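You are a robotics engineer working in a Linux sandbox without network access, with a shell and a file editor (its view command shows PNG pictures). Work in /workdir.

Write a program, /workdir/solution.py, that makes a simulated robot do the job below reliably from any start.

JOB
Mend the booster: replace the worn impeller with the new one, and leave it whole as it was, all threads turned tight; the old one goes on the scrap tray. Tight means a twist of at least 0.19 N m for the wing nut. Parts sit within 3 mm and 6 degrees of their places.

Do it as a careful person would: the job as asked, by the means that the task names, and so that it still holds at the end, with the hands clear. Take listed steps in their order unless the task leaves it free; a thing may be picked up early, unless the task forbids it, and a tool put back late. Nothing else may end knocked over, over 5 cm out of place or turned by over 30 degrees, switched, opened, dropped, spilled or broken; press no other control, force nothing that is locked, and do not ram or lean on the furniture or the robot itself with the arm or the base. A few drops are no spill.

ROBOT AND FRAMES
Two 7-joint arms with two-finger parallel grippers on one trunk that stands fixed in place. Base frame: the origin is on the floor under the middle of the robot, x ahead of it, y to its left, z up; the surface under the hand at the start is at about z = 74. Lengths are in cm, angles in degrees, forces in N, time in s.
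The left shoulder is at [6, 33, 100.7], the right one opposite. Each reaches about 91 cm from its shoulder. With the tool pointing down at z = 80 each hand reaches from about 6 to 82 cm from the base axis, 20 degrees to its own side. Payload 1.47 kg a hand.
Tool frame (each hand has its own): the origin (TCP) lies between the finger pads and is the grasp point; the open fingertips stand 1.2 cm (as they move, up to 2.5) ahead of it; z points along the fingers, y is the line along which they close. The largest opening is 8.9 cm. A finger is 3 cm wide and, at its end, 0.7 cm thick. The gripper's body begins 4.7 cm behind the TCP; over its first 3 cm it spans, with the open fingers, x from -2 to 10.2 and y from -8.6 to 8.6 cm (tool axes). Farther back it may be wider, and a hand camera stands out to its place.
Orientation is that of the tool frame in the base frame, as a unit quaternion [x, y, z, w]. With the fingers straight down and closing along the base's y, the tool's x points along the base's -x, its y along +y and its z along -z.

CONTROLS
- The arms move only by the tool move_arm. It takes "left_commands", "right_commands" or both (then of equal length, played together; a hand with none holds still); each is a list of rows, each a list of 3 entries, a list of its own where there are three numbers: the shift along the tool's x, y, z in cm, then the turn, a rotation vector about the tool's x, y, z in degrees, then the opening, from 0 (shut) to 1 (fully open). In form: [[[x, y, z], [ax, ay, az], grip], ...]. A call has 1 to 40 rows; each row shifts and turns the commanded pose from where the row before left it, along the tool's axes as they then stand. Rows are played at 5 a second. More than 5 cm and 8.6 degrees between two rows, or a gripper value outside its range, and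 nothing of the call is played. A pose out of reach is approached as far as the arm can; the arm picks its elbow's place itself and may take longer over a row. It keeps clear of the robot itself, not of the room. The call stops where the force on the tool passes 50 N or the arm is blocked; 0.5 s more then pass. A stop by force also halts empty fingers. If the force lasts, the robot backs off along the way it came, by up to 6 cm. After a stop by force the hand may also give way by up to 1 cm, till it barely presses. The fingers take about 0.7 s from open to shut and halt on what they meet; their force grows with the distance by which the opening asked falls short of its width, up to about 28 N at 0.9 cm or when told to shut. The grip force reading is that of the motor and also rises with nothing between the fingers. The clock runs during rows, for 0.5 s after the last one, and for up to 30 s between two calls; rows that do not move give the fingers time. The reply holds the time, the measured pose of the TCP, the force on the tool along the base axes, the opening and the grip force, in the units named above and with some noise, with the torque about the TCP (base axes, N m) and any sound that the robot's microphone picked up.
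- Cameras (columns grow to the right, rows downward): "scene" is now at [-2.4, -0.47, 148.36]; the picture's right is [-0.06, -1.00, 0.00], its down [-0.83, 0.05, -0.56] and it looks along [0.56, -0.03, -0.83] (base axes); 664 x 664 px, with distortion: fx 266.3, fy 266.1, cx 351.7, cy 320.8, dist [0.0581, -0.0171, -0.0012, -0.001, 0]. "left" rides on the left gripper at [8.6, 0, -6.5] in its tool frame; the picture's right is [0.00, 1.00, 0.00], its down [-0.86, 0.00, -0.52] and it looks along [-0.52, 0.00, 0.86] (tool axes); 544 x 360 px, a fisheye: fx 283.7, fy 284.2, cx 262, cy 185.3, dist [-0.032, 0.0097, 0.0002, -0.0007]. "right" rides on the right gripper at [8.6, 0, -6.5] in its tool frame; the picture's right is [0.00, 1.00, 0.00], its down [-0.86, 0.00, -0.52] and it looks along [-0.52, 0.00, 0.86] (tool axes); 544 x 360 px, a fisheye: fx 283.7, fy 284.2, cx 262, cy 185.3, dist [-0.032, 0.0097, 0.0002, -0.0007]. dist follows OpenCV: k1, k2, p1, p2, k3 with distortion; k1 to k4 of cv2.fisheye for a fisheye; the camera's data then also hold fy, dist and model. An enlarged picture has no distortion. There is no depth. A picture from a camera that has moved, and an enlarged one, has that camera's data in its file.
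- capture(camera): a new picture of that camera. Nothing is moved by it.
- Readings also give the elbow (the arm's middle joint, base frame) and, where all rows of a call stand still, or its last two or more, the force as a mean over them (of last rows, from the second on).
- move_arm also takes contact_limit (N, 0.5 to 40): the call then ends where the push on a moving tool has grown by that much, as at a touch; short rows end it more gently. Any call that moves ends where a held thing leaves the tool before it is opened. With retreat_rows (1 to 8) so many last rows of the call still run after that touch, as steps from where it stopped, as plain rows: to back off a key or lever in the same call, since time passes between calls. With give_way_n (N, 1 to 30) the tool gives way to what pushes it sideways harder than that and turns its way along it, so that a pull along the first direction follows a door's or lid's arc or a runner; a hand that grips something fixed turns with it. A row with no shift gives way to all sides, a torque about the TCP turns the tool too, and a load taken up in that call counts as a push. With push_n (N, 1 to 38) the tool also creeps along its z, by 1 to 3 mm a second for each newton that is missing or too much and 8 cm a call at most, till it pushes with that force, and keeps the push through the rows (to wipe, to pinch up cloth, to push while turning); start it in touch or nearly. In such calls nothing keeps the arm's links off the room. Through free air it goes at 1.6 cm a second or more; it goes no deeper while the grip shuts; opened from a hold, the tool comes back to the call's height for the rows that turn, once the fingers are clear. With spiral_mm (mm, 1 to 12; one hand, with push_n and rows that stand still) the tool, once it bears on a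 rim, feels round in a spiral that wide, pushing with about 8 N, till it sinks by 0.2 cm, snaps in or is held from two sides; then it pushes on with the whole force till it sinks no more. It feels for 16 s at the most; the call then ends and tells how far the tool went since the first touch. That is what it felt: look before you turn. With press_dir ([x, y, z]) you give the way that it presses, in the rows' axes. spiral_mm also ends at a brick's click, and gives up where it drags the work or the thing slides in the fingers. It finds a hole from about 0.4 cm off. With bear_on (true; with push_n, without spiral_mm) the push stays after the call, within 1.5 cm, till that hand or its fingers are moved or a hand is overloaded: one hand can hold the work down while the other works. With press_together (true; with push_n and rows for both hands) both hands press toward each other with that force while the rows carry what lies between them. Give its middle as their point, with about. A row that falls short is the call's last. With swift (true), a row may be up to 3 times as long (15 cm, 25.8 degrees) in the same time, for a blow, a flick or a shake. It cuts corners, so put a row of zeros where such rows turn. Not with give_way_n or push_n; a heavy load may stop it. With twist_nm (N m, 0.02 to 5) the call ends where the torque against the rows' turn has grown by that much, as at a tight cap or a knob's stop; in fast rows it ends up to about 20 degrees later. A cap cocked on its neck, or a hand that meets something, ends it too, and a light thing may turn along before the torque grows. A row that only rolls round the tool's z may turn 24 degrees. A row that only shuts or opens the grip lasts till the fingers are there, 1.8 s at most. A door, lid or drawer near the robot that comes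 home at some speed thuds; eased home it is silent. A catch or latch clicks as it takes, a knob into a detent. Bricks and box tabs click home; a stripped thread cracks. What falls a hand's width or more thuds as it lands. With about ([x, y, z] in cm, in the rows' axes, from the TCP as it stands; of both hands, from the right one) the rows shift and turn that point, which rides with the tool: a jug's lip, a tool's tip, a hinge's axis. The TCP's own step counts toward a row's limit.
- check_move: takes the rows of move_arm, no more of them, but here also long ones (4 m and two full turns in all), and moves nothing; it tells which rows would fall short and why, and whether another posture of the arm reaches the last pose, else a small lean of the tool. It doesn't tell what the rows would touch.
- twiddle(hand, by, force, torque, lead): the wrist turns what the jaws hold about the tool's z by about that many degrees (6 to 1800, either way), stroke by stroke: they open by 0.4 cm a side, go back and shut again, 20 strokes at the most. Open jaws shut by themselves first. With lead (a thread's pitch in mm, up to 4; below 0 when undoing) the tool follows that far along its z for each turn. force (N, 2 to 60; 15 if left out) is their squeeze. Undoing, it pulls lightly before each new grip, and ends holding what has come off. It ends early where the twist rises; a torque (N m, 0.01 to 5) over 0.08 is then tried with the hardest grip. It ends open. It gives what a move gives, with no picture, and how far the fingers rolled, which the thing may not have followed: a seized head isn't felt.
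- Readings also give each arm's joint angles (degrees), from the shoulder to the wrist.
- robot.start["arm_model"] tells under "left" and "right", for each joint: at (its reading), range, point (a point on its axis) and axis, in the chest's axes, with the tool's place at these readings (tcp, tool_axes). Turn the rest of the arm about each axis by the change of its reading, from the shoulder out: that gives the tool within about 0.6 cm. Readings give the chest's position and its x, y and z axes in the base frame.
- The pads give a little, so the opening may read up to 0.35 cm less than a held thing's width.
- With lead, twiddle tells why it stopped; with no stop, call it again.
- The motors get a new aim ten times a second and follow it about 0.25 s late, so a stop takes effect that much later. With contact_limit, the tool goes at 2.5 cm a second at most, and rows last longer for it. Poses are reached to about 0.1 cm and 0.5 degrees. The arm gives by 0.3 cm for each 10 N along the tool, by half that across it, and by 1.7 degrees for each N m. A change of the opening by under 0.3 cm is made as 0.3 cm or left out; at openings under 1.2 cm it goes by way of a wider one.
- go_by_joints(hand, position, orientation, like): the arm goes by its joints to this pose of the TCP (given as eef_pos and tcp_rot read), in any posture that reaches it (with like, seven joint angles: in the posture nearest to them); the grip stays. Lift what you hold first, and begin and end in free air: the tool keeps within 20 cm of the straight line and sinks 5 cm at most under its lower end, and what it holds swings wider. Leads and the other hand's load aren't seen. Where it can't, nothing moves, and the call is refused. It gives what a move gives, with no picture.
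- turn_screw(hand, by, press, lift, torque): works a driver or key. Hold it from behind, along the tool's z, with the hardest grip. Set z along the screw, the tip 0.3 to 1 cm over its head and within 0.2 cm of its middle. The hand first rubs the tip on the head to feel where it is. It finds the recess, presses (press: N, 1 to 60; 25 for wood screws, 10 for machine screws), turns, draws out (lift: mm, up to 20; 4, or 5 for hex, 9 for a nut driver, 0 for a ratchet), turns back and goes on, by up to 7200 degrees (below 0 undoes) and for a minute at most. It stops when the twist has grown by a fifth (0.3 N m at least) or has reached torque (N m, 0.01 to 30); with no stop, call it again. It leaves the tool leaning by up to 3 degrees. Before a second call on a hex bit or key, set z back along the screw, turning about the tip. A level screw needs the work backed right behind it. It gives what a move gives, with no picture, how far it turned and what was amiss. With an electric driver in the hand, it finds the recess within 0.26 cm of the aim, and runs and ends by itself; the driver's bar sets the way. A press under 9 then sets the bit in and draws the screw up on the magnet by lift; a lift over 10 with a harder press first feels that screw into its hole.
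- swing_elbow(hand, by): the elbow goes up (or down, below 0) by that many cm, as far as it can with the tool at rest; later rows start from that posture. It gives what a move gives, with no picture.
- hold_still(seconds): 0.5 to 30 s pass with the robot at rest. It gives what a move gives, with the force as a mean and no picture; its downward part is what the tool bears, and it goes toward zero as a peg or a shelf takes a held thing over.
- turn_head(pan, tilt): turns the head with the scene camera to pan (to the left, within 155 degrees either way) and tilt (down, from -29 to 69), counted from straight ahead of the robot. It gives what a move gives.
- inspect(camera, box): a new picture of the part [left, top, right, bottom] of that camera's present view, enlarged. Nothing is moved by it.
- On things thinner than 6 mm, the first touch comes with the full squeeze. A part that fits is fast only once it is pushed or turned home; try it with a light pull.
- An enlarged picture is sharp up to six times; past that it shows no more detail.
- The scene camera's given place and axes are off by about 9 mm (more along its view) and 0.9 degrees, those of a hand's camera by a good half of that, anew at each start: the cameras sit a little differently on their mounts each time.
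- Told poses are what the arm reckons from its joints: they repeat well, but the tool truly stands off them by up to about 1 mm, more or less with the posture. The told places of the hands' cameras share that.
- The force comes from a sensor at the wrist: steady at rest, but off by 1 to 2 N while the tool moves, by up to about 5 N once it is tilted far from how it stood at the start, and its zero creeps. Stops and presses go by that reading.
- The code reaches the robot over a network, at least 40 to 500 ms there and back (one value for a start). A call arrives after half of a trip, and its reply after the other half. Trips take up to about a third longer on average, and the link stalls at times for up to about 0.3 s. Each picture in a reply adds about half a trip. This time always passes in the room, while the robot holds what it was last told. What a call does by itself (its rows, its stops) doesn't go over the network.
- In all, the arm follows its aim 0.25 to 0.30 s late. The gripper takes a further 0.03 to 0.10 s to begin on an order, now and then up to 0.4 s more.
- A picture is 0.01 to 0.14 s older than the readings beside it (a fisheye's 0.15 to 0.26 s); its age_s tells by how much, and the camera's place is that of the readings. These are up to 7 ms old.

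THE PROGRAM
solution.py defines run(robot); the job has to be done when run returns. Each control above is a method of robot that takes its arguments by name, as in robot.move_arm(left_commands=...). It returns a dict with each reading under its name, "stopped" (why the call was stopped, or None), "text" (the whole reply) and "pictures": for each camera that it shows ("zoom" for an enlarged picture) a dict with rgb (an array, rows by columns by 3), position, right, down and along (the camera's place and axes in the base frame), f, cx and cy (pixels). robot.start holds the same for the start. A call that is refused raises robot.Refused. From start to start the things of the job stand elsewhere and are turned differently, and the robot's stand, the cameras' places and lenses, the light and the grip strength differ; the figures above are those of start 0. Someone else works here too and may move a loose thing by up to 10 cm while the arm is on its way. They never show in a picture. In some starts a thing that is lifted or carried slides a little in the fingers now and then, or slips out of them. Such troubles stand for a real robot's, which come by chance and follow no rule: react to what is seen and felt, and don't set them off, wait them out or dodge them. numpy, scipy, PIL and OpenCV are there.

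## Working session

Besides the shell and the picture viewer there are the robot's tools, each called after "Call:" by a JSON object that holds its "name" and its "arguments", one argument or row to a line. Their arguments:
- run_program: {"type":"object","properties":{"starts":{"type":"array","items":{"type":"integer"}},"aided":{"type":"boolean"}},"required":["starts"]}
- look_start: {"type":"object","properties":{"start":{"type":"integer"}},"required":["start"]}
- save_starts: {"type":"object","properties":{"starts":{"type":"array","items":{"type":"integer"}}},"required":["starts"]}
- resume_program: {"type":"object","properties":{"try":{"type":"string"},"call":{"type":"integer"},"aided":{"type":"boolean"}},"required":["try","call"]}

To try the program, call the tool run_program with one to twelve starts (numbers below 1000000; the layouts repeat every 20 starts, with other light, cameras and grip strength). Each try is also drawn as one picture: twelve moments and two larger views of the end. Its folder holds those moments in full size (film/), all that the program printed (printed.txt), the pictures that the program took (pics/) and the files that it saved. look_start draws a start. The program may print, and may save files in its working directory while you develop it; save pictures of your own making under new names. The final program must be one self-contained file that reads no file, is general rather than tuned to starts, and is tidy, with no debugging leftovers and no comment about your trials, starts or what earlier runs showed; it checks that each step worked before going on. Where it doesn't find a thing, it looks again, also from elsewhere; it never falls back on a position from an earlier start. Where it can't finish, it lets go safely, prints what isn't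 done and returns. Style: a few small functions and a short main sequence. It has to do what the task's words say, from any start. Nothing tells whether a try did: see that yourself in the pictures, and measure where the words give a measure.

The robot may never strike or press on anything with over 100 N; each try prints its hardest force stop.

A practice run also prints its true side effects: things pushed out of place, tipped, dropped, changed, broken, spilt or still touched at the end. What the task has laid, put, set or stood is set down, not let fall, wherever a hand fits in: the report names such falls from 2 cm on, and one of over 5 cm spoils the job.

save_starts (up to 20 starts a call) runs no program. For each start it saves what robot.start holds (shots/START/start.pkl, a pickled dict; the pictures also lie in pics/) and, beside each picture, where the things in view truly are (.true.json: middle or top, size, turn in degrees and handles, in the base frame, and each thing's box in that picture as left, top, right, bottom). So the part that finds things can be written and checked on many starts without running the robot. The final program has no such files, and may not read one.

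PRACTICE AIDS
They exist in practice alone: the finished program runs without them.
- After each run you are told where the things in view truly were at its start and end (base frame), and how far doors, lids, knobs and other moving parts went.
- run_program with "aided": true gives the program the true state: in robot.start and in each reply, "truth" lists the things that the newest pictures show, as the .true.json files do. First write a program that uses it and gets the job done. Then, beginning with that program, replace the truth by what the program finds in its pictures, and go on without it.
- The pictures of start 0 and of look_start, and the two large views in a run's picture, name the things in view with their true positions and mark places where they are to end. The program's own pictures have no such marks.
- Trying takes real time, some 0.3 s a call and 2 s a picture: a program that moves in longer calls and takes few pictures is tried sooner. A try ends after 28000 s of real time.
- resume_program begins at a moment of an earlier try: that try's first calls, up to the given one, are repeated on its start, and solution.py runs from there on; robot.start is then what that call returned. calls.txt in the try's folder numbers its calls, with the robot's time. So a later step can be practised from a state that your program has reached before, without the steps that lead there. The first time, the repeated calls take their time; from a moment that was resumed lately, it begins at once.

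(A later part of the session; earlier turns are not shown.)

```bash
cd /workdir && cat src/c_arm.py
```

```text
# --------------------------------------------------------------------------------------- moving

class Arm:
    """One arm, with its jaws and its camera."""

    def __init__(self, robot, side):
        self.robot, self.side, self.reply = robot, side, robot.start
        self.shoulder = np.array(robot.start["arm_model"][side]["point"][0][:2])
        self.lens = View(robot.start["pictures"][side])
        self.camera = inv(self.pose) @ self.lens.told
        self.mount = np.eye(4)  # from where the camera is said to sit to where it does
        self.aim, self.opening = self.pose, WIDEST  # what the arm and the jaws were last told
        self.rest = self.read("force")  # what the force reads while nothing is touched
        self.held, self.hold = None, None  # the part in the jaws, and its pose in the tool's frame

    def read(self, name):
        return np.array(self.reply[f"{self.side}_{name}"])

    @property
    def pose(self):
        return frame(self.read("eef_pos"), Rotation.from_quat(self.read("tcp_rot")).as_rotvec(True))

    def azimuth(self, pose):
        return bearing(pose[:2, 3] - self.shoulder)

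    def reaches(self, pose):
        return norm(pose[:2, 3] - self.shoulder) <= REACH

    def wrist(self, pose):
        """How far the wrist is rolled from the middle of its range with the tool at that pose."""
        return wrap(heading(pose) - self.azimuth(pose))

    def over(self, pose, height, wrist=0):
        """The tool pointing down on that place."""
        return upright(*pose[:2, 3], height, self.azimuth(pose) + wrist) @ DOWN

    def play(self, steps, **guards):
        """Make these steps, each in the tool's frame. False if something stopped them."""
        rows = [[step[:3, 3].tolist(), turn_of(step).tolist(), self.opening / WIDEST] for step in steps]
        while rows:
            self.reply = self.robot.move_arm(**{f"{self.side}_commands": rows[:40]}, **guards)
            rows = [] if self.reply["stopped"] else rows[40:]
        self.aim = self.pose if self.reply["stopped"] else reduce(np.matmul, steps, self.aim)
        if self.held:
            self.held.pose = self.pose @ self.hold
            gone = "left the tool" in (self.reply["stopped"] or "")
            if gone or self.read("gripper_width") < self.held.shape.width / 2:
                lost, self.held = self.held, None
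                raise Setback(f"the {lost.name} slipped out")
        return not self.reply["stopped"]

    def reckon(self):
        """An unloaded arm at rest stands where it is aimed, but for a little friction."""
        miss = inv(self.aim) @ self.pose
        trust = 1.0 if norm(miss[:3, 3]) > 0.2 or norm(turn_of(miss)) > 1.5 else 0.35
        self.aim = self.aim @ frame(trust * miss[:3, 3], trust * turn_of(miss))

    def steps(self, start, goal, stride):
        """A straight way that rolls round the side which the wrist's range allows."""
        joint = self.read("joint angles")[6] * np.sign(self.shoulder[1])
        wrist = joint + wrap(self.wrist(start) - joint) if start is self.aim else self.wrist(start)
        swing = self.azimuth(goal) + self.wrist(goal) - self.azimuth(start) - wrist
        lean, shift = turn_of(inv(upright(turn=swing) @ start) @ goal), (goal - start)[:3, 3]
        count = 1 + int(max(norm(shift) / stride, np.hypot(swing, norm(lean)) / 8.3))
        poses = [upright(*(start[:3, 3] + shift * share), swing * share)
                 @ frame(turn=turn_of(start)) @ frame(turn=lean * share)
                 for share in np.linspace(0, 1, count + 1)]
        return [inv(a) @ b for a, b in zip(poses, poses[1:])]

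    def go(self, *goals, stride=4.5, **guards):
        """Pass through these poses, meeting nothing, and come to rest."""
        legs = [self.steps(start, goal, stride) for start, goal in zip((self.aim, *goals), goals)]
        free = self.play(sum(legs, []) + [frame()] * 2, **guards)
        self.reckon()
        if not free or norm((self.pose - goals[-1])[:3, 3]) > 1.0:
            raise Setback(f"the {self.side} hand did not get where it was sent")

    def raised(self, pose, height):
        return upright(z=max(height - pose[2, 3], 0)) @ pose

    def travel(self, goal):
        """Go up, across and down."""
        near = norm((self.aim - goal)[:2, 3]) < 1.5 and norm(turn_of(inv(self.aim) @ goal)) < 10
        corners = [self.raised(pose, CARRY) for pose in (self.aim, goal) if pose[2, 3] < CARRY]
        self.go(*([] if near else corners), goal)

    def rolls(self, turn, lead=0.0):
        """Steps about the tool's own axis, anticlockwise from above, that rise by lead a turn."""
        count = 1 + int(abs(turn) / 23.5)
        return [upright(z=-lead * turn / 360 / count, turn=-turn / count)] * count

    def release(self, opening, then=()):
        self.opening, self.held = min(opening, WIDEST), None
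        self.play([frame(), *then, frame()])
        self.reckon()

    def grip(self, part):
        self.rest, self.opening = self.read("force"), 0.0
        self.play([frame()])
        if abs(self.read("gripper_width") - part.shape.width) > 0.2:
            raise Setback(f"the jaws missed the {part.name}")
        self.held, self.hold = part, inv(self.pose) @ part.pose

    @property
    def push(self):
        return self.read("force") - self.rest

    def ease(self, by, most):
        """Creep up or down, giving way sideways. False, and unloaded, if the force reaches most."""
        start, way = self.pose, np.sign(by)
        for _ in range(60):
            gone = self.pose[2, 3] - start[2, 3]
            if way * gone >= abs(by):
                return True
            if -way * self.push[2] > most:
                break
            shift = [*(0.6 * GIVE * self.push[:2]), way * (0.18 + 0.3 * max(gone, 0))]
            self.play([frame(shift @ start[:3, :3], 0.3 * turn_of(inv(self.pose) @ start))])
        self.play(self.steps(self.aim, self.pose, 0.5))
        return False

    def look(self, centre, radius):
        """An enlarged picture of the level disc with that centre and radius."""
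        rim = apply(inv(self.pose @ self.camera @ self.mount), cylinder(radius, -1, 1) + centre)
        aside = rim[:, 0] + 1j * rim[:, 1]
        pixels = pairs(self.lens.centre + self.lens.focus
                       * np.arctan2(abs(aside), rim[:, 2]) * np.exp(1j * np.angle(aside)))
        size = np.array(self.lens.rgb.shape[1::-1])
        half = np.clip(np.ptp(pixels, axis=0).max() / 2, size[0] / 12, size[1] / 2)
        middle = np.clip((pixels.min(0) + pixels.max(0)) / 2, half, size - half)
        window = [int(edge) for edge in (*(middle - half), *(middle + half))]
        picture = self.robot.inspect(camera=self.side, box=window)["pictures"]["zoom"]
        gap = self.read("gripper_width") / 2
        screens = around(2, np.r_[box((-1.5, 1.5), (gap, gap + 0.9), [2.55]),
                                  box((-1.5, 1.5), (gap, gap + 1.8), [-3.0])])
        if self.held:
            screens += [apply(self.hold, body) for body in self.held.shape.bodies]
        return View(picture, self.mount, [apply(self.pose, screen) for screen in screens])
```

```bash
cd /workdir && cat src/d_job.py; cat dev/tail.py dev/build.sh dev/d.sh
```

```text
# -------------------------------------------------------------------------------------- the bench

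SURE = 0.6  # the share of an outline that has to fit
STANDING = np.array([1, 1, 0.02, 0.05, 0.05, 10])  # how freely a fit may shift and turn a pose
GRIPPED = np.array([1, 0.3, 1, 0.3, 3, 1])
ANYHOW = np.array([1, 1, 1, 1, 1, 10])


class Bench:
    """The two arms, and what is known of the things before them."""

    def __init__(self, robot):
        self.robot, self.left, self.right = robot, Arm(robot, "left"), Arm(robot, "right")
        self.pump = Part("pump", PUMP, "blue", upright(z=TABLE))
        self.tray = Part("scrap tray", TRAY, "red", upright(z=TABLE))
        self.new = Part("new impeller", IMPELLER, "brass", upright(z=TRAY_FLOOR), upright(z=12.8), 38)
        self.worn = Part("worn impeller", IMPELLER, "green", None, upright(z=12.8), 38)
        self.diffuser = Part("diffuser", DIFFUSER, "black", None, upright(z=13.9), 8)
        self.cover = Part("cover", COVER, "blue", None, upright(z=14.5), 14)
        self.nuts = [Part(f"{name} wing nut", NUT, "brass", None, upright(0, y, 15.3))
                     for name, y in (("right", -STUD_SPACING), ("left", STUD_SPACING))]
        self.fitted = [self.worn, self.diffuser, self.cover, *self.nuts]
        self.things = [self.pump, self.tray, self.new, *self.fitted]
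        self.follow_pump()

    def follow_pump(self):
        for part in self.fitted:
            part.pose = self.pump.pose @ part.seat

    def overview(self):
        side = self.robot.start["pictures"]["scene"]["rgb"].shape[0]
        window = [side // 7, side // 7, side * 6 // 7, side * 6 // 7]
        return View(self.robot.inspect(camera="scene", box=window)["pictures"]["zoom"])


def sight(bench, arm, part, guess, spread, slack=STANDING):
    """Look for the part within spread of the guess, and note its pose if it is there."""
    view = arm.look(apply(guess, part.shape.middle), part.shape.radius + spread)
    if part.shape is TRAY:
        found = [pose for pose in blobs(view, part) if norm((pose - guess)[:3, 3]) < 1.5 * spread]
    else:
        twins = [other.pose for other in bench.things if other.shape is part.shape and other != part]
        share, pose = view.find(part.shape, guess, spread, slack, twins)
        found = [pose] if share >= SURE else []
    if found:
        part.pose = upright(*found[0][:3, 3], heading(found[0]))
    return bool(found)


def guesses(bench, part):
    """Where to look: where it was, where the head sees its colour, then all over the table."""
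    if part.pose[:2, 3].any():
        yield part.pose
    yield from blobs(bench.overview(), part)[:4]
    for x, y, z in box((36, 54), range(-54, 37, 18), [part.pose[2, 3]]):
        yield upright(x, y, z, heading(part.pose))


def locate(bench, arm, part, slack=STANDING):
    for guess in guesses(bench, part):
        if norm(guess[:2, 3] - arm.shoulder) < REACH + 12:
            arm.travel(arm.over(guess, ROAM) @ frame((0 if arm.reaches(guess) else -12, 0, 0)))
            if sight(bench, arm, part, guess, 10.5, slack):
                return
    raise Setback(f"the {part.name} is nowhere to be seen")


def calibrate(bench, arm, part):
    """Find how the camera truly sits on the hand, from views all round a part of known height."""
    shape, level, views, poses = part.shape, part.pose[2, 3], [], []
    locate(bench, arm, part, ANYHOW)
    part.pose[2, 3] = level
    for wrist, aside in ((-120, 4), (-40, -4), (40, 4), (120, -4)):
        arm.go(arm.over(part.pose, level + 15, wrist) @ frame((0, aside, 0)))
        views.append(arm.look(apply(part.pose, shape.middle), shape.radius + 2))
        poses.append(views[-1].find(shape, part.pose, 3, ANYHOW)[1])
    points, values = shape.outline[:, 0], np.r_[np.zeros(6), part.pose[:2, 3], heading(part.pose)]

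    def unpack(by):
        return frame(by[:3], by[3:6]), upright(by[6], by[7], level, by[8])

    def misses(by, seen):
        mount, pose = unpack(by)
        return pairs(np.array([v.project(apply(pose, points), v.told @ mount) for v in views]) - seen).ravel()

    for _ in range(3):
        seen = [view.project(apply(pose, points)) for view, pose in zip(views, poses)]
        solution = least_squares(misses, values, loss="soft_l1", args=[seen])
        values = solution.x
        mount, pose = unpack(values)
        for view in views:
            view.camera = view.told @ mount
        shares, poses = zip(*[view.refine(shape, pose, ANYHOW) for view in views])
    if min(shares) < SURE or solution.fun.std() > 3:
        raise Setback(f"the views of the {part.name} disagree")
    arm.mount, part.pose = mount, pose


def free_spot(bench, part, arms):
    """A place on bare table, in reach of these arms, with room for the hand beside the pump."""
    table = ndimage.median_filter(colour_maps(bench.overview(), TABLE)["table"], 5)
    room = ndimage.distance_transform_edt(np.pad(table, 1))[1:-1, 1:-1] * CELL
    for other in bench.things:
        if other != part:
            room = np.minimum(room, norm(PLAN - other.pose[:2, 3], axis=2) - other.shape.radius)
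    away = norm(PLAN - bench.pump.pose[:2, 3], axis=2)
    merit = np.minimum(room - part.shape.radius, 6.5) + 2 * np.minimum(away, 21) - 0.1 * away
    for arm in arms:
        out = norm(PLAN - arm.shoulder, axis=2)
        merit -= 2 * abs(out - out.clip(30, REACH - 6))
    return upright(*PLAN.reshape(-1, 2)[merit.argmax()], TABLE)


def awkwardness(bench, arm, tool):
    """Grows with the wrist's roll, and steeply as a low hand's body and camera near the pump."""
    corners = apply(tool, box((-2, 10), (-8, 0, 8), [-4.7])) - bench.pump.pose[:3, 3]
    crowding = np.maximum(11 - norm(corners[:, :2], axis=1), 0) * (corners[:, 2] < 20)
    return crowding.sum() + (arm.wrist(tool) / 100) ** 4


# ------------------------------------------------------------------------------------- handling

def opening_for(part):
    return 2.4 if part.shape is NUT else part.shape.width + 0.9


def grasp(bench, arm, part):
    """Find the part and close the jaws on it."""
    def cost(grip):
        keyed = part.shape in (COVER, DIFFUSER)
        poses = [part.pose, bench.pump.pose @ part.seat] if keyed else [part.pose]
        return sum(awkwardness(bench, arm, pose @ grip) for pose in poses)

    arm.opening = WIDEST
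    locate(bench, arm, part)
    turns = range(0, 360, part.shape.symmetry if part.shape in (NUT, IMPELLER) else 90)
    grip = min((upright(z=part.shape.grip, turn=turn) @ DOWN for turn in turns), key=cost)
    arm.opening = opening_for(part)
    arm.travel(upright(z=6) @ part.pose @ grip)
    if not sight(bench, arm, part, part.pose, 0.8):
        raise Setback(f"the {part.name} is no longer where it was")
    arm.go(part.pose @ grip, stride=0.5, contact_limit=6)
    arm.grip(part)


def check_hold(arm):
    """See how the part sits in the jaws by now."""
    part = arm.held
    view = arm.look(apply(part.pose, part.shape.middle), part.shape.radius + 1)
    view.screens = view.screens[:2]
    share, pose = view.refine(part.shape, part.pose, GRIPPED)
    if part.shape is not NUT and share >= SURE:
        part.pose, arm.hold = pose, inv(arm.pose) @ pose


def lower(arm, goal, clearance, press):
    """Lower the held part on to the goal by feel. Gives how far short of it the part stays."""
    check_hold(arm)
    tool = goal @ inv(arm.hold)
    arm.go(upright(z=clearance + 1) @ tool, upright(z=clearance) @ tool, stride=0.8)
    arm.rest = arm.read("force")
    if not arm.play(arm.steps(arm.aim, upright(z=-0.6) @ tool, 0.15), contact_limit=2.5) and press:
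        arm.ease(tool[2, 3] - 0.6 - arm.pose[2, 3], press)
    return arm.pose[2, 3] - tool[2, 3]


def let_go(arm):
    arm.release(opening_for(arm.held), [upright(z=-step) for step in (0.5, 1.5, 2, 2, 0)])


def handiest(bench, arm, goal, step):
    """The goal, turned by whichever multiple of step suits the hand best."""
    return min((goal @ upright(turn=turn) for turn in range(0, 360, step)),
               key=lambda pose: awkwardness(bench, arm, pose @ inv(arm.hold)))


def set_down(bench, arm, spot):
    goal = handiest(bench, arm, spot, 15)
    arm.travel(upright(z=3) @ goal @ inv(arm.hold))
    if abs(lower(arm, goal, 0.7, 0)) > 0.5:
        raise Setback(f"the {arm.held.name} met something as it was set down")
    let_go(arm)


def regrip(arm, axis, turn):
    """Let go of the nut, roll back and take it again, where the side force says its axis is."""
    nut, axis = arm.held, axis + 0.4 * GIVE * arm.push[:2]
    centred = upright(*axis, nut.pose[2, 3] + NUT.grip, heading(arm.pose)) @ DOWN
    arm.release(4.6, arm.steps(arm.aim, centred, 1) + arm.rolls(turn))
    arm.grip(nut)
    return axis


def unscrew(arm):
    nut, axis = arm.held, arm.held.pose[:2, 3]
    for _ in range(24):
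        if not arm.play(arm.rolls(90 - arm.wrist(arm.aim), PITCH), twist_nm=0.7):
            raise Setback(f"the {nut.name} does not turn")
        if nut.pose[2, 3] > TABLE + nut.seat[2, 3] + 0.45 and arm.ease(1.0, 2.2):
            return
        axis = regrip(arm, axis, -180)
    raise Setback(f"the {nut.name} does not come off")


def screw_tight(arm):
    nut, axis, slack = arm.held, arm.held.pose[:2, 3], arm.read("ft_torque")[2]
    for _ in range(24):
        if arm.play(arm.rolls(min(-90 - arm.wrist(arm.aim), 0), PITCH), twist_nm=0.12):
            axis = regrip(arm, axis, 180)
            continue
        for _ in range(10):
            arm.play(arm.rolls(-4, PITCH))
            if arm.read("ft_torque")[2] - slack >= TIGHT:
                return
    raise Setback(f"the {nut.name} does not come tight")


# ---------------------------------------------------------------------------------------- steps

def survey(bench):
    bench.left.go(bench.left.over(upright(30, 45), ROAM + 8, -60))
    calibrate(bench, bench.right, bench.cover)
    bench.pump.pose = bench.cover.pose @ inv(bench.cover.seat)
    bench.follow_pump()


def lift(bench, arm, part):
    grasp(bench, arm, part)
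    if part in bench.fitted:
        if part.shape is NUT:
            unscrew(arm)
        elif not arm.ease(2.2, 40):
            raise Setback(f"the {part.name} does not come out")
        bench.fitted.remove(part)


def take_off(bench, part):
    lift(bench, bench.right, part)
    set_down(bench, bench.right, free_spot(bench, part, [bench.right]))


def scrap(bench, part):
    arm = bench.right
    locate(bench, arm, bench.tray)
    lift(bench, arm, part)
    if not arm.reaches(bench.tray.pose):
        set_down(bench, arm, free_spot(bench, part, [arm, bench.left]))
        arm.travel(arm.over(upright(35, -45), ROAM))
        arm = bench.left
        calibrate(bench, arm, part)
        lift(bench, arm, part)
    locate(bench, arm, bench.tray)
    set_down(bench, arm, upright(*bench.tray.pose[:2, 3], TRAY_FLOOR))
    locate(bench, arm, part)
    locate(bench, arm, bench.tray)
    bench.left.travel(bench.left.over(upright(30, 45), ROAM + 8, -60))


def put_on(bench, part):
    arm = bench.right
    base = bench.cover if part.shape is NUT else bench.pump
    arm.opening = WIDEST
    locate(bench, arm, base)
    lift(bench, arm, part)
    goal = upright(*base.pose[:2, 3], TABLE, heading(base.pose)) @ part.seat
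    if part.shape is NUT:
        goal = handiest(bench, arm, goal @ upright(turn=15), 180)
        base = Part("stud", STUD, "", upright(z=1.1) @ goal)
    elif part.shape is IMPELLER:
        goal = handiest(bench, arm, goal, 60)
    seat = inv(base.pose) @ goal
    arm.travel(upright(z=7) @ goal @ inv(arm.hold) @ frame((-part.shape.width, 0, 0)))
    if not sight(bench, arm, base, base.pose, 0.5):
        raise Setback("the pump is no longer where it was")
    short = lower(arm, base.pose @ seat, 1.6 if part.shape is NUT else 2.6, part.press)
    if short > (0.9 if part.shape is NUT else 0.25):
        raise Setback(f"the {part.name} does not go home")
    bench.fitted.append(part)
    if part.shape is NUT:
        screw_tight(arm)
    let_go(arm)
    sight(bench, arm, part, part.pose, 0.8)


def recover(bench):
    for arm in (bench.left, bench.right):
        if arm.held and arm.held not in bench.fitted:
            arm.ease(2.2, 40)
            set_down(bench, arm, free_spot(bench, arm.held, [arm]))
        arm.release(max(arm.opening, arm.read("gripper_width") + 0.9))
        arm.go(arm.raised(arm.aim, ROAM))


def run(robot):
    bench = Bench(robot)
    steps = [(survey,),
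             *[(take_off, part) for part in (*bench.nuts, bench.cover, bench.diffuser)],
             (scrap, bench.worn),
             *[(put_on, part) for part in (bench.new, bench.diffuser, bench.cover, *bench.nuts)]]
    for step, *parts in steps:
        for _ in range(3):
            try:
                step(bench, *parts)
                break
            except Setback as setback:
                print(setback)
                recover(bench)
                if "slipped" in str(setback) or "nowhere" in str(setback):
                    bench.overview()
                    return
        else:
            return
    recover(bench)


# ======== dev tail
import pickle, json, traceback, os
def _wall():
    open('tick', 'w').close(); return os.stat('tick').st_mtime
_T0 = _wall()
_main = run
_G = {'calls': 0, 'truth': {}, 'log': [], 'clock': 0}
_NAMES = {id(PUMP): 'PUMP', id(COVER): 'COVER', id(DIFFUSER): 'DIFFUSER', id(IMPELLER): 'IMPELLER', id(NUT): 'NUT', id(STUD): 'STUD'}
_f = open('detail.txt', 'w')
def _say(*a, loud=True):
    line = f"[{_G['calls']} {_G['clock']:.0f}s] " + ' '.join(str(x) for x in a)
    _f.write(line + '\n'); _f.flush()
    if loud: _G['log'].append(line)
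def _r(a, n=2): return np.round(np.asarray(a, float), n).tolist()
def _p(pose): return f"{_r(pose[:3,3])} {_r(turn_of(upright(turn=-heading(pose))@pose)[:2],1)} h{heading(pose):.1f}"
class _Proxy:
    def __init__(s, robot): s._r = robot; s.start = robot.start; s.Refused = robot.Refused
    def __getattr__(s, name):
        def call(**kw):
            r = getattr(s._r, name)(**kw); _G['calls'] += 1; _G['clock'] = r.get('clock', _G['clock'])
            side = 'left' if 'left_commands' in kw else 'right'
            if name == 'move_arm':
                rows = kw[side + '_commands']; g = {k: v for k, v in kw.items() if 'commands' not in k}
                tool = frame(r[side+'_eef_pos'], Rotation.from_quat(r[side+'_tcp_rot']).as_rotvec(True))
                extra = [l[:110] for l in r['text'].split('\n') if not l.startswith(('left_', 'right_', 'chest', 'head', 'clock', 'left joints', 'right joints'))]
                _say(' ', side[0], len(rows), g or '', _p(tool @ DOWN), 'F', r[side+'_force'], 'T', r[side+'_ft_torque'], 'w', r[side+'_gripper_width'], r[side+'_grasp_force'], 'J7', r[side+'_joint angles'][6], extra or '',
                     loud=any('force on the tool changed' not in e and 'torque' not in e for e in extra))
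            seen = {}
            for t in r.get('truth') or []:
                k = t['name']; seen[k] = seen.get(k, []) + [(t['centre'], t['yaw'], t['tilt'], t['foot_top_z'][0])]
            for k, v in seen.items():
                if _G['truth'].get(k) != v:
                    for e in v:
                        if e not in _G['truth'].get(k, []): _say('      T', k, *e, loud=False)
                _G['truth'][k] = v
            if 'zoom' in (r.get('pictures') or {}): r['pictures']['zoom']['call'] = _G['pics'] = _G.get('pics', -1) + 1
            return r
        return call
_init = View.__init__
def _init2(self, picture, *a, **k): _init(self, picture, *a, **k); self.call = picture.get('call')
View.__init__ = _init2
_fits = []
def _wrapfit(name):
    fn = getattr(View, name)
    def w(self, shape, guess, *a):
        _G['depth'] = _G.get('depth', 0) + 1
        try: share, pose = fn(self, shape, guess, *a)
        finally: _G['depth'] -= 1
        if not _G['depth']:
            _say(f'   {name} {_NAMES.get(id(shape))} pic {self.call} {share:.2f}', _p(pose), 'd', _r((inv(guess)@pose)[:3,3]), _r(turn_of(inv(guess)@pose),1))
            _fits.append(dict(fn=name, call=self.call, shape=_NAMES.get(id(shape)), guess=guess.copy(), args=a, share=share, pose=pose.copy(), camera=self.camera, told=self.told, f=self.focus, c=self.centre, screens=self.screens, truth=dict(_G['truth'])))
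        return share, pose
    setattr(View, name, w)
for _n in ('find', 'refine'): _wrapfit(_n)
def _trace(name):
    fn = globals()[name]
    def w(*a, **k):
        _say(name, *[x.name for x in a if isinstance(x, Part)], f'wall {_wall()-_T0:.0f}')
        try: out = fn(*a, **k)
        except Setback as e: _say('!!', name, e); raise
        if name == 'calibrate': _say('  mount', _r(a[1].mount[:3,3]), _r(turn_of(a[1].mount)), _p(a[2].pose))
        elif out is not None: _say('  ->', _p(out) if np.shape(out) == (4, 4) else _r(out))
        return out
    globals()[name] = w
for _n in ('survey', 'take_off', 'scrap', 'put_on', 'calibrate', 'free_spot', 'lower', 'unscrew', 'screw_tight', 'grasp'):
    if _n in globals(): _trace(_n)
def run(robot):
    try: _main(_Proxy(robot))
    except Exception: _say(traceback.format_exc()); print(traceback.format_exc()[-600:])
    pickle.dump(_fits, open('fits.pkl', 'wb'))
    open('brief.txt', 'w').write('\n'.join(_G['log']) + '\n')
    print('\n'.join(l[:150] for l in _G['log'] if '!!' in l)[-600:])
#!/bin/sh
cd /workdir; cat src/*.py > solution.py; [ "$1" = dev ] && cat dev/tail.py $2 >> solution.py; python3 -m py_compile solution.py && rm -rf __pycache__
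#!/bin/sh
# d.sh run from to [T] : detail lines of these calls
awk -v a=$2 -v b=$3 '{n=substr($1,2)+0} n>=a&&n<=b' /workdir/runs/$1*/detail.txt | sed 's/\["[a-z]* joints allow[^"]*"\]//; s/, /,/g; s/  */ /g' | if [ -z "$4" ]; then grep -v ' T [a-z]'; else cat; fi | cut -c1-${W:-150}
```

```bash
cd /workdir && dev/build.sh dev && nproc && free -g
```

```text
2
               total        used        free      shared  buff/cache   available
Mem:               3           0           3           0           0           3
Swap:              0           0           0
```

Call:
{"name": "run_program", "arguments": {
  "starts": [9,5,12,3],
  "aided": true
}}

```text
start 9: the program ran to its end; ended at 894 s after 453 calls; force stops 0; side effects: none; picture: runs/016_start9/film.png
truly, at the start (base frame, cm): booster pump middle [56.2, -25.2, 82.2], turned -81.0 degrees; new impeller middle [53.4, -45.2, 75.6], turned -94.0 degrees; casing cover middle [56.0, -25.3, 90.8], turned -81.0 degrees; wing nut middle [54.9, -18.8, 90.3], turned -81.0 degrees; wing nut middle [57.0, -31.8, 90.3], turned -81.0 degrees; scrap tray middle [55.9, 24.5, 75.1], turned -37.0 degrees; spares tray middle [53.4, -45.2, 74.7], turned -94.0 degrees
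truly, at the end (base frame, cm): booster pump middle [56.2, -25.3, 82.2], turned -81.0 degrees; new impeller middle [56.0, -25.3, 88.0], turned -80.0 degrees; casing cover middle [56.0, -25.2, 90.8], turned -80.0 degrees; wing nut middle [54.9, -18.8, 90.3], turned -72.0 degrees; wing nut middle [57.1, -31.8, 90.3], turned 104.0 degrees; worn impeller middle [55.8, 24.4, 75.6], turned -105.0 degrees; scrap tray middle [55.9, 24.5, 75.1], turned -37.0 degrees; spares tray middle [53.4, -45.2, 74.7], turned -94.0 degrees; pump leaflet middle [88.5, -3.4, 87.3], turned -87.0 degrees
the jaws missed the right wing nut
[87 213s] !! unscrew the jaws missed the right wing nut
[87 213s] !! take_off the jaws missed the right wing nut

start 5: the program ran to its end; ended at 338 s after 191 calls; force stops 0; side effects: none; picture: runs/016_start5/film.png
truly, at the start (base frame, cm): booster pump middle [50.0, -27.1, 82.2], turned -92.0 degrees; new impeller middle [38.5, -52.3, 75.6], turned -68.0 degrees; casing cover middle [49.8, -27.1, 90.8], turned -92.0 degrees; wing nut middle [50.0, -20.5, 90.3], turned -92.0 degrees; wing nut middle [49.6, -33.7, 90.3], turned -92.0 degrees; scrap tray middle [51.0, 14.0, 75.1], turned -139.0 degrees; spares tray middle [38.5, -52.3, 74.7], turned -68.0 degrees; pump leaflet middle [78.9, -26.8, 87.3], turned -97.0 degrees
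truly, at the end (base frame, cm): booster pump middle [50.0, -27.1, 82.2], turned -92.0 degrees; new impeller middle [38.5, -52.3, 75.6], turned -68.0 degrees; diffuser middle [37.6, 3.0, 75.1], turned -45.0 degrees; casing cover middle [61.7, -60.6, 76.3], turned -120.0 degrees; wing nut middle [40.2, -8.4, 75.0], turned -59.0 degrees; wing nut middle [53.4, -6.4, 75.0], turned -59.0 degrees; worn impeller middle [49.8, -27.1, 88.0], turned -92.0 degrees; scrap tray middle [51.0, 14.0, 75.1], turned -139.0 degrees
the right hand did not get where it was sent
the right hand did not get where it was sent
the right hand did not get where it was sent
[175 322s] !! scrap the right hand did not get where it was sent
[181 328s] !! scrap the right hand did not get where it was sent
[187 333s] !! scrap the right hand did not get where it was sent

start 12: the program ran to its end; ended at 346 s after 195 calls; force stops 0; side effects: none; picture: runs/016_start12/film.png
truly, at the start (base frame, cm): booster pump middle [60.1, -24.2, 82.2], turned -72.0 degrees; new impeller middle [55.2, -43.5, 75.6], turned -93.0 degrees; casing cover middle [59.9, -24.3, 90.8], turned -72.0 degrees; wing nut middle [57.8, -18.0, 90.3], turned -72.0 degrees; wing nut middle [62.0, -30.6, 90.3], turned -72.0 degrees; scrap tray middle [63.2, 23.3, 75.1], turned 153.0 degrees
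truly, at the end (base frame, cm): booster pump middle [60.1, -24.3, 82.2], turned -71.0 degrees; new impeller middle [55.2, -43.5, 75.6], turned -93.0 degrees; diffuser middle [63.6, -58.7, 75.1], turned -116.0 degrees; casing cover middle [48.7, 9.3, 76.3], turned -45.0 degrees; wing nut middle [45.1, -9.4, 75.0], turned -60.0 degrees; wing nut middle [55.7, -3.6, 75.0], turned -60.0 degrees; worn impeller middle [59.9, -24.3, 88.0], turned -71.0 degrees; scrap tray middle [63.2, 23.3, 75.1], turned 153.0 degrees
the right hand did not get where it was sent
the right hand did not get where it was sent
the right hand did not get where it was sent
[179 330s] !! scrap the right hand did not get where it was sent
[185 336s] !! scrap the right hand did not get where it was sent
[191 341s] !! scrap the right hand did not get where it was sent

start 3: the program ran to its end; ended at 359 s after 203 calls; force stops 0; side effects: bp worn is still touched; picture: runs/016_start3/film.png
truly, at the start (base frame, cm): booster pump middle [39.1, -21.2, 82.2], turned -81.0 degrees; new impeller middle [42.6, -40.4, 75.6], turned -57.0 degrees; casing cover middle [38.9, -21.2, 90.8], turned -81.0 degrees; wing nut middle [37.9, -14.7, 90.3], turned -81.0 degrees; wing nut middle [40.0, -27.8, 90.3], turned -81.0 degrees; scrap tray middle [52.0, 17.2, 75.1], turned -176.0 degrees; spares tray middle [42.6, -40.4, 74.7], turned -57.0 degrees
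truly, at the end (base frame, cm): booster pump middle [39.1, -21.2, 82.2], turned -81.0 degrees; new impeller middle [42.6, -40.4, 75.6], turned -57.0 degrees; diffuser middle [61.3, -10.5, 75.1], turned -75.0 degrees; casing cover middle [59.5, -54.7, 76.3], turned -105.0 degrees; wing nut middle [39.8, -0.1, 75.0], turned -45.0 degrees; wing nut middle [51.1, -4.2, 75.0], turned -59.0 degrees; worn impeller middle [36.8, 9.2, 75.2], turned -29.0 degrees; scrap tray middle [52.0, 17.2, 75.1], turned -176.0 degrees
the right hand did not get where it was sent
 line 740, in recover
    set_down(bench, arm, free_spot(bench, arm.held, [arm]))
    ~~~~~~~~^^^^^^^^^^^^^^^^^^^^^^^^^^^^^^^^^^^^^^^^^^^^^^^
  File "solution.py", line 630, in set_down
    arm.travel(upright(z=3) @ goal @ inv(arm.hold))
    ~~~~~~~~~~^^^^^^^^^^^^^^^^^^^^^^^^^^^^^^^^^^^^^
  File "solution.py", line 396, in travel
    self.go(*([] if near else corners), goal)
    ~~~~~~~^^^^^^^^^^^^^^^^^^^^^^^^^^^^^^^^^^
  File "solution.py", line 387, in go
    raise Setback(f"the {self.side} hand did not get where it was sent")
<run_path>.Setback: the right hand did not get where it was sent

[187 342s] !! scrap the right hand did not get where it was sent
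```

```bash
cd /workdir; for s in 9 5 12 3; do echo == $s; grep wall runs/016_start$s/brief.txt | tail -1; ls -la --time-style=full-iso runs/016_start$s/brief.txt | cut -c30-; done; cut -c1-170 runs/016_start9/brief.txt | head -150
```

```text
== 9
[409 799s] screw_tight wall 1476
6 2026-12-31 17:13:36.820732340 +0000 runs/016_start9/brief.txt
== 5
[185 332s] scrap worn impeller wall 661
 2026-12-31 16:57:09.158781761 +0000 runs/016_start5/brief.txt
== 12
[189 340s] scrap worn impeller wall 705
 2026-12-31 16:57:53.108957192 +0000 runs/016_start12/brief.txt
== 3
[201 356s] free_spot worn impeller wall 705
 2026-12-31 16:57:52.901638603 +0000 runs/016_start3/brief.txt
[0 0s] survey wall 0
[1 5s] calibrate cover wall 4
[4 11s]    find COVER pic 1 0.89 [56.24, -25.34, 87.8] [-0.2, -0.2] h8.2 d [4.74, -1.59, -0.7] [-0.2, -0.2, 8.2]
[6 18s]    find COVER pic 2 0.80 [55.74, -25.64, 87.73] [-0.2, 0.1] h8.8 d [-0.54, -0.23, -0.77] [-0.2, 0.1, 0.6]
[8 24s]    find COVER pic 3 0.79 [56.13, -25.51, 87.77] [-0.3, 0.0] h8.8 d [-0.13, -0.15, -0.73] [-0.3, 0.0, 0.6]
[10 29s]    find COVER pic 4 0.82 [56.22, -25.01, 87.82] [-0.2, -0.3] h8.7 d [0.03, 0.32, -0.68] [-0.2, -0.3, 0.5]
[12 34s]    find COVER pic 5 0.86 [55.81, -25.06, 87.67] [0.0, -0.0] h8.5 d [-0.38, 0.34, -0.83] [0.0, -0.0, 0.3]
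[12 34s]    refine COVER pic 2 0.80 [55.92, -25.28, 88.45] [-0.0, -0.0] h9.5 d [0.02, 0.01, -0.05] [-0.0, -0.0, 0.1]
[12 34s]    refine COVER pic 3 0.79 [55.89, -25.31, 88.47] [-0.2, 0.1] h9.4 d [-0.02, -0.01, -0.03] [-0.2, 0.1, 0.0]
[12 34s]    refine COVER pic 4 0.81 [55.91, -25.29, 88.52] [-0.2, -0.1] h9.7 d [0.0, 0.01, 0.02] [-0.2, -0.1, 0.3]
[12 34s]    refine COVER pic 5 0.86 [55.96, -25.32, 88.38] [-0.1, -0.0] h9.2 d [0.05, -0.04, -0.12] [-0.1, -0.0, -0.2]
[12 34s]    refine COVER pic 2 0.80 [55.92, -25.28, 88.46] [-0.0, -0.1] h9.5 d [0.02, 0.01, -0.04] [-0.0, -0.1, 0.0]
[12 34s]    refine COVER pic 3 0.79 [55.89, -25.31, 88.47] [-0.1, 0.1] h9.4 d [-0.02, -0.01, -0.03] [-0.1, 0.1, -0.1]
[12 34s]    refine COVER pic 4 0.81 [55.91, -25.29, 88.53] [-0.2, -0.1] h9.7 d [0.01, 0.01, 0.03] [-0.2, -0.1, 0.3]
[12 34s]    refine COVER pic 5 0.86 [55.96, -25.32, 88.39] [-0.2, -0.0] h9.2 d [0.05, -0.04, -0.11] [-0.2, -0.0, -0.2]
[12 34s]    refine COVER pic 2 0.80 [55.92, -25.28, 88.46] [-0.0, -0.1] h9.5 d [0.02, 0.01, -0.04] [-0.0, -0.1, 0.0]
[12 34s]    refine COVER pic 3 0.79 [55.89, -25.31, 88.47] [-0.1, 0.1] h9.4 d [-0.02, -0.01, -0.03] [-0.1, 0.1, -0.1]
[12 34s]    refine COVER pic 4 0.81 [55.91, -25.29, 88.53] [-0.2, -0.1] h9.7 d [0.01, 0.01, 0.03] [-0.2, -0.1, 0.3]
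[12 34s]    refine COVER pic 5 0.86 [55.96, -25.32, 88.39] [-0.2, -0.0] h9.2 d [0.05, -0.04, -0.11] [-0.2, -0.0, -0.2]
[12 34s]   mount [-0.11, 0.59, -0.45] [-0.21, 0.27, -0.64] [55.91, -25.3, 88.5] [0.0, 0.0] h9.4
[12 34s] take_off right wing nut wall 45
[12 34s] grasp right wing nut wall 45
[14 42s]    find NUT pic 6 0.80 [57.03, -31.81, 89.3] [0.0, 0.0] h9.8 d [0.04, -0.0, 0.0] [0.0, 0.0, 0.3]
[16 45s]    find NUT pic 7 0.92 [56.97, -31.8, 89.28] [-0.0, 0.0] h9.1 d [-0.06, 0.01, -0.02] [-0.0, 0.0, -0.7]
[18 51s] unscrew wall 62
[87 213s] !! unscrew the jaws missed the right wing nut
[87 213s] !! take_off the jaws missed the right wing nut
[91 218s] take_off right wing nut wall 440
[91 218s] grasp right wing nut wall 440
[93 222s]    find NUT pic 8 0.79 [56.76, -31.88, 89.57] [0.8, 1.3] h93.7 d [-0.09, 0.16, -0.0] [-0.0, -0.0, 4.1]
[95 226s]    find NUT pic 9 0.97 [56.93, -31.78, 89.89] [0.0, -0.0] h93.4 d [0.09, -0.18, 0.32] [0.0, -0.0, -0.4]
[97 232s] unscrew wall 454
[102 238s] free_spot right wing nut wall 470
[103 238s]   -> [53.0, -4.5, 74.0] [0.0, 0.0] h0.0
[104 242s] lower wall 477
[105 242s]    refine NUT pic 11 0.69 [52.46, -4.82, 76.35] [-0.1, -6.1] h-148.9 d [0.59, -0.02, -0.52] [-0.2, -6.3, 0.8]
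[107 247s]   -> -0.19
[108 249s] take_off left wing nut wall 487
[108 249s] grasp left wing nut wall 487
[110 252s]    find NUT pic 12 0.88 [54.86, -18.81, 89.3] [-0.0, 0.0] h8.9 d [0.03, -0.03, 0.0] [-0.0, 0.0, -0.5]
[112 255s]    find NUT pic 13 0.92 [54.85, -18.86, 89.29] [-0.0, -0.0] h9.6 d [-0.02, -0.04, -0.01] [-0.0, -0.0, 0.7]
[114 260s] unscrew wall 500
[159 355s] free_spot left wing nut wall 758
[160 355s]   -> [62.75, -5.5, 74.0] [0.0, 0.0] h0.0
[161 360s] lower wall 765
[162 360s]    refine NUT pic 15 0.89 [62.45, -5.68, 76.79] [-0.9, 4.5] h31.2 d [-0.39, -0.01, -0.2] [-0.7, 4.5, 0.8]
[164 365s]   -> -0.24
[165 367s] take_off cover wall 774
[165 367s] grasp cover wall 774
[167 370s]    find COVER pic 16 0.91 [55.87, -25.33, 88.49] [-0.0, 0.0] h9.1 d [-0.04, -0.03, -0.01] [-0.0, 0.0, -0.4]
[169 374s]    find COVER pic 17 0.84 [55.89, -25.31, 88.5] [-0.0, 0.0] h9.4 d [0.02, 0.02, 0.01] [-0.0, 0.0, 0.3]
[178 388s] free_spot cover wall 802
[179 388s]   -> [47.25, 6.5, 74.0] [0.0, 0.0] h0.0
[180 392s] lower wall 808
[181 392s]    refine COVER pic 19 0.96 [47.29, 6.34, 76.94] [0.1, -0.3] h44.8 d [0.05, -0.11, 0.03] [-0.1, -0.4, 0.1]
[183 396s]   -> 0.05
[184 398s] take_off diffuser wall 815
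[184 398s] grasp diffuser wall 815
[186 402s]    find DIFFUSER pic 20 0.93 [55.89, -25.31, 87.86] [0.0, -0.0] h9.4 d [-0.02, -0.01, -0.04] [0.0, -0.0, -0.0]
[188 404s]    find DIFFUSER pic 21 0.91 [55.9, -25.32, 87.91] [0.0, -0.0] h9.4 d [0.0, -0.01, 0.05] [0.0, -0.0, 0.0]
[197 416s] free_spot diffuser wall 832
[198 416s]   -> [62.5, -60.75, 74.0] [0.0, 0.0] h0.0
[199 421s] lower wall 838
[200 421s]    refine DIFFUSER pic 23 0.90 [62.56, -60.8, 77.14] [-0.6, -0.2] h-30.1 d [0.03, 0.0, 0.07] [-0.3, -0.0, 0.0]
[202 425s]   -> 0.1
[203 428s] scrap worn impeller wall 845
[206 433s] grasp worn impeller wall 851
[208 437s]    find IMPELLER pic 26 0.91 [55.91, -25.35, 86.8] [-0.0, 0.0] h9.1 d [-0.01, -0.05, -0.0] [-0.0, 0.0, -0.3]
[210 439s]    find IMPELLER pic 27 0.98 [55.99, -25.31, 86.98] [-0.0, -0.0] h9.2 d [0.08, 0.03, 0.18] [-0.0, -0.0, 0.1]
[220 452s] free_spot worn impeller wall 875
[221 452s]   -> [43.75, -8.25, 74.0] [0.0, 0.0] h0.0
[222 456s] lower wall 882
[223 456s]    refine IMPELLER pic 29 0.96 [43.62, -8.25, 76.89] [-0.1, -0.0] h30.3 d [-0.06, 0.01, -0.14] [-0.1, -0.1, 0.5]
[225 461s]   -> 0.08
[227 467s] calibrate worn impeller wall 894
[229 470s]    find IMPELLER pic 30 0.95 [43.95, -9.71, 75.25] [-1.5, 0.9] h27.5 d [-0.61, -1.29, 1.17] [-1.4, 1.0, -2.8]
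[231 476s]    find IMPELLER pic 31 1.00 [42.74, -7.7, 74.37] [-0.3, 0.3] h28.6 d [-0.15, 2.34, 0.29] [-0.3, 0.3, 1.0]
[233 480s]    find IMPELLER pic 32 0.94 [43.05, -9.06, 74.37] [-0.2, 0.2] h29.0 d [-0.5, 0.99, 0.29] [-0.2, 0.2, 1.5]
[235 483s]    find IMPELLER pic 33 0.98 [44.6, -9.18, 74.32] [-0.3, -0.1] h28.7 d [0.81, 0.17, 0.24] [-0.3, -0.1, 1.2]
[237 487s]    find IMPELLER pic 34 0.98 [44.79, -7.79, 74.48] [-0.2, 0.4] h28.8 d [1.63, 1.31, 0.39] [-0.3, 0.4, 1.3]
[237 487s]    refine IMPELLER pic 31 1.00 [43.78, -8.26, 74.05] [0.3, -0.0] h29.8 d [0.01, 0.02, -0.03] [0.3, -0.0, -0.3]
[237 487s]    refine IMPELLER pic 32 0.94 [43.78, -8.28, 74.08] [0.0, 0.2] h30.1 d [0.0, -0.0, -0.0] [0.0, 0.2, -0.0]
[237 487s]    refine IMPELLER pic 33 0.98 [43.75, -8.27, 74.02] [-0.3, 0.2] h30.5 d [-0.02, 0.03, -0.06] [-0.3, 0.2, 0.4]
[237 487s]    refine IMPELLER pic 34 0.98 [43.77, -8.26, 74.18] [-0.4, 0.4] h30.1 d [0.0, 0.02, 0.1] [-0.4, 0.4, 0.0]
[237 487s]    refine IMPELLER pic 31 0.99 [43.78, -8.27, 74.06] [0.2, -0.0] h30.1 d [0.0, 0.01, -0.02] [0.2, -0.0, -0.0]
[237 487s]    refine IMPELLER pic 32 0.94 [43.79, -8.29, 74.09] [0.0, 0.1] h30.0 d [0.0, -0.01, 0.01] [0.0, 0.1, -0.1]
[237 487s]    refine IMPELLER pic 33 0.98 [43.77, -8.26, 74.05] [-0.2, 0.1] h29.9 d [-0.01, 0.02, -0.03] [-0.2, 0.1, -0.1]
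[237 487s]    refine IMPELLER pic 34 0.98 [43.77, -8.26, 74.19] [-0.4, 0.5] h30.1 d [-0.0, 0.02, 0.11] [-0.4, 0.5, -0.0]
[237 487s]    refine IMPELLER pic 31 0.99 [43.78, -8.27, 74.06] [0.2, -0.0] h30.1 d [0.0, 0.01, -0.02] [0.2, -0.0, 0.0]
[237 487s]    refine IMPELLER pic 32 0.94 [43.79, -8.29, 74.09] [0.0, 0.1] h30.0 d [0.0, -0.02, 0.01] [0.0, 0.1, -0.0]
[237 487s]    refine IMPELLER pic 33 0.98 [43.76, -8.26, 74.05] [-0.2, 0.1] h29.9 d [-0.01, 0.02, -0.03] [-0.2, 0.1, -0.1]
[237 487s]    refine IMPELLER pic 34 0.98 [43.77, -8.26, 74.2] [-0.4, 0.5] h30.1 d [-0.0, 0.02, 0.12] [-0.4, 0.5, 0.1]
[237 487s]   mount [-0.98, 0.51, 0.67] [-0.2, 0.69, -1.08] [43.78, -8.28, 74.08] [0.0, 0.0] h30.0
[237 487s] grasp worn impeller wall 915
[239 493s]    find IMPELLER pic 35 0.89 [43.77, -8.33, 74.08] [0.0, -0.0] h30.4 d [-0.04, -0.04, 0.0] [0.0, -0.0, 0.4]
[241 498s]    find IMPELLER pic 36 0.98 [43.79, -8.24, 74.09] [-0.0, -0.0] h30.1 d [0.06, 0.07, 0.01] [-0.0, 0.0, -0.3]
[246 510s] lower wall 941
[247 510s]    refine IMPELLER pic 38 0.95 [55.74, 24.37, 77.33] [-0.2, -0.2] h-15.2 d [0.02, -0.05, -0.02] [-0.3, -0.1, -0.2]
[249 515s]   -> 0.08
[252 519s]    find IMPELLER pic 39 1.00 [55.75, 24.3, 74.48] [-0.2, -0.3] h-16.2 d [-0.01, -0.14, -0.0] [-0.0, 0.0, -1.0]
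[255 525s] put_on new impeller wall 958
[257 528s]    find PUMP pic 41 0.95 [55.89, -25.35, 73.99] [-0.0, -0.0] h9.2 d [-0.03, -0.04, -0.01] [-0.0, -0.0, -0.2]
[257 528s] grasp new impeller wall 962
[260 532s]    find IMPELLER pic 43 1.00 [53.42, -45.27, 74.4] [-0.0, 0.0] h-2.9 d [1.17, -0.27, -0.0] [0.0, 0.0, -2.9]
[262 536s]    find IMPELLER pic 44 0.94 [53.39, -45.24, 74.44] [-0.0, 0.0] h-3.3 d [-0.03, 0.02, 0.04] [-0.0, 0.0, -0.4]
[266 544s]    find PUMP pic 45 0.85 [55.85, -25.3, 73.92] [-0.0, 0.0] h9.6 d [-0.03, 0.05, -0.07] [-0.0, 0.0, 0.4]
[266 544s] lower wall 982
[267 544s]    refine IMPELLER pic 46 0.99 [53.98, -25.76, 93.78] [-0.1, 0.5] h9.0 d [-0.01, -0.11, 0.07] [0.0, 0.4, -0.2]
[294 575s]   -> 0.12
[296 577s]    find IMPELLER pic 47 0.97 [55.93, -25.3, 86.83] [-0.1, -0.0] h10.1 d [-0.01, 0.03, -0.02] [-0.0, 0.2, 0.7]
[296 577s] put_on diffuser wall 1046
[298 580s]    find PUMP pic 48 0.93 [55.89, -25.33, 73.92] [-0.0, 0.0] h9.2 d [0.04, -0.03, 0.01] [-0.0, 0.0, -0.4]
[298 580s] grasp diffuser wall 1051
[300 585s]    find DIFFUSER pic 49 0.99 [62.51, -60.86, 74.1] [-0.2, -0.1] h-30.1 d [-0.01, -0.05, -0.0] [-0.0, -0.0, 0.0]
[302 588s]    find DIFFUSER pic 50 0.94 [62.49, -60.81, 73.97] [-0.0, -0.2] h-30.1 d [-0.04, 0.03, -0.13] [-0.0, -0.2, -0.0]
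[306 598s]    find PUMP pic 51 0.87 [55.88, -25.3, 73.91] [-0.0, -0.0] h9.5 d [-0.01, 0.03, -0.01] [-0.0, -0.0, 0.3]
[306 598s] lower wall 1073
[307 598s]    refine DIFFUSER pic 52 0.90 [52.39, -26.0, 94.99] [0.2, 0.2] h9.0 d [0.02, -0.13, 0.1] [-0.1, 0.2, 0.0]
[313 612s]   -> 0.04
[315 614s]    find DIFFUSER pic 53 0.93 [55.93, -25.29, 87.83] [-0.1, -0.2] h9.3 d [-0.09, 0.04, -0.1] [0.0, -0.0, 0.0]
[315 614s] put_on cover wall 1103
[317 616s]    find PUMP pic 54 0.97 [55.86, -25.33, 73.91] [-0.0, -0.0] h9.3 d [-0.02, -0.02, 0.0] [-0.0, -0.0, -0.2]
[317 616s] grasp cover wall 1107
[319 621s]    find COVER pic 55 0.94 [47.23, 6.35, 74.05] [0.0, -0.1] h44.6 d [-0.12, -0.06, 0.0] [-0.0, 0.0, -0.4]
[321 626s]    find COVER pic 56 0.96 [47.25, 6.44, 74.04] [-0.0, 0.0] h44.9 d [0.08, 0.06, -0.01] [-0.0, 0.0, 0.3]
[325 636s]    find PUMP pic 57 0.88 [55.87, -25.3, 73.91] [-0.0, 0.0] h9.5 d [0.02, 0.03, -0.01] [-0.0, 0.0, 0.2]
[325 636s] lower wall 1132
[326 636s]    refine COVER pic 58 0.97 [52.72, -25.86, 95.5] [-0.3, 0.1] h9.6 d [-0.01, 0.04, 0.02] [-0.1, 0.0, 0.1]
[334 651s]   -> 0.01
[336 654s]    find COVER pic 59 0.84 [55.93, -25.21, 88.5] [0.1, -0.1] h9.8 d [0.03, -0.01, -0.0] [-0.1, 0.0, 0.2]
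[336 654s] put_on right wing nut wall 1184
[338 657s]    find COVER pic 60 0.95 [55.91, -25.21, 88.48] [0.0, 0.0] h9.8 d [-0.03, 0.01, -0.02] [0.0, 0.0, 0.0]
[338 657s] grasp right wing nut wall 1190
[340 661s]    find NUT pic 61 0.88 [52.95, -4.59, 73.81] [0.0, 0.1] h-150.2 d [0.1, 0.06, 0.0] [0.0, -0.0, 0.0]
[342 664s]    find NUT pic 62 0.92 [52.89, -4.53, 73.84] [0.0, -0.0] h-150.1 d [0.02, -0.08, 0.02] [0.0, -0.0, 0.1]
[346 674s]    find STUD pic 63 1.00 [56.97, -31.83, 90.4] [-0.0, 0.0] h-155.2 d [0.11, 0.08, -0.0] [-0.0, 0.0, -0.0]
[346 674s] lower wall 1206
[347 674s]    refine NUT pic 64 0.84 [56.75, -31.66, 96.47] [-0.1, -1.9] h-154.8 d [-0.1, -0.08, 0.19] [-0.1, -1.9, 0.7]
[353 683s]   -> 0.59
[353 683s] screw_tight wall 1229
[394 773s]    find NUT pic 65 0.94 [56.95, -31.92, 89.2] [-0.1, -0.4] h-167.0 d [-0.1, 0.07, 0.02] [0.0, -0.0, 0.2]
[394 773s] put_on left wing nut wall 1441
[396 776s]    find COVER pic 66 0.87 [55.94, -25.28, 88.47] [-0.0, 0.0] h9.9 d [0.02, -0.07, -0.01] [-0.0, 0.0, 0.1]
[396 776s] grasp left wing nut wall 1445
[398 780s]    find NUT pic 67 0.84 [62.88, -5.57, 73.76] [-0.2, -0.0] h31.5 d [0.04, -0.04, 0.0] [0.0, 0.0, 1.7]
[400 783s]    find NUT pic 68 0.92 [62.85, -5.55, 73.92] [-0.0, 0.0] h31.2 d [-0.01, 0.04, 0.16] [-0.0, 0.0, -0.3]
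[404 791s]    find STUD pic 69 1.00 [54.9, -18.88, 90.4] [0.0, -0.0] h24.9 d [0.04, -0.13, -0.0] [0.0, -0.0, 0.0]
[404 791s] lower wall 1461
[405 791s]    refine NUT pic 70 0.91 [54.4, -19.0, 96.29] [-0.1, 2.1] h24.9 d [-0.01, 0.01, 0.04] [-0.1, 2.1, -0.2]
[409 799s]   -> 0.65
```

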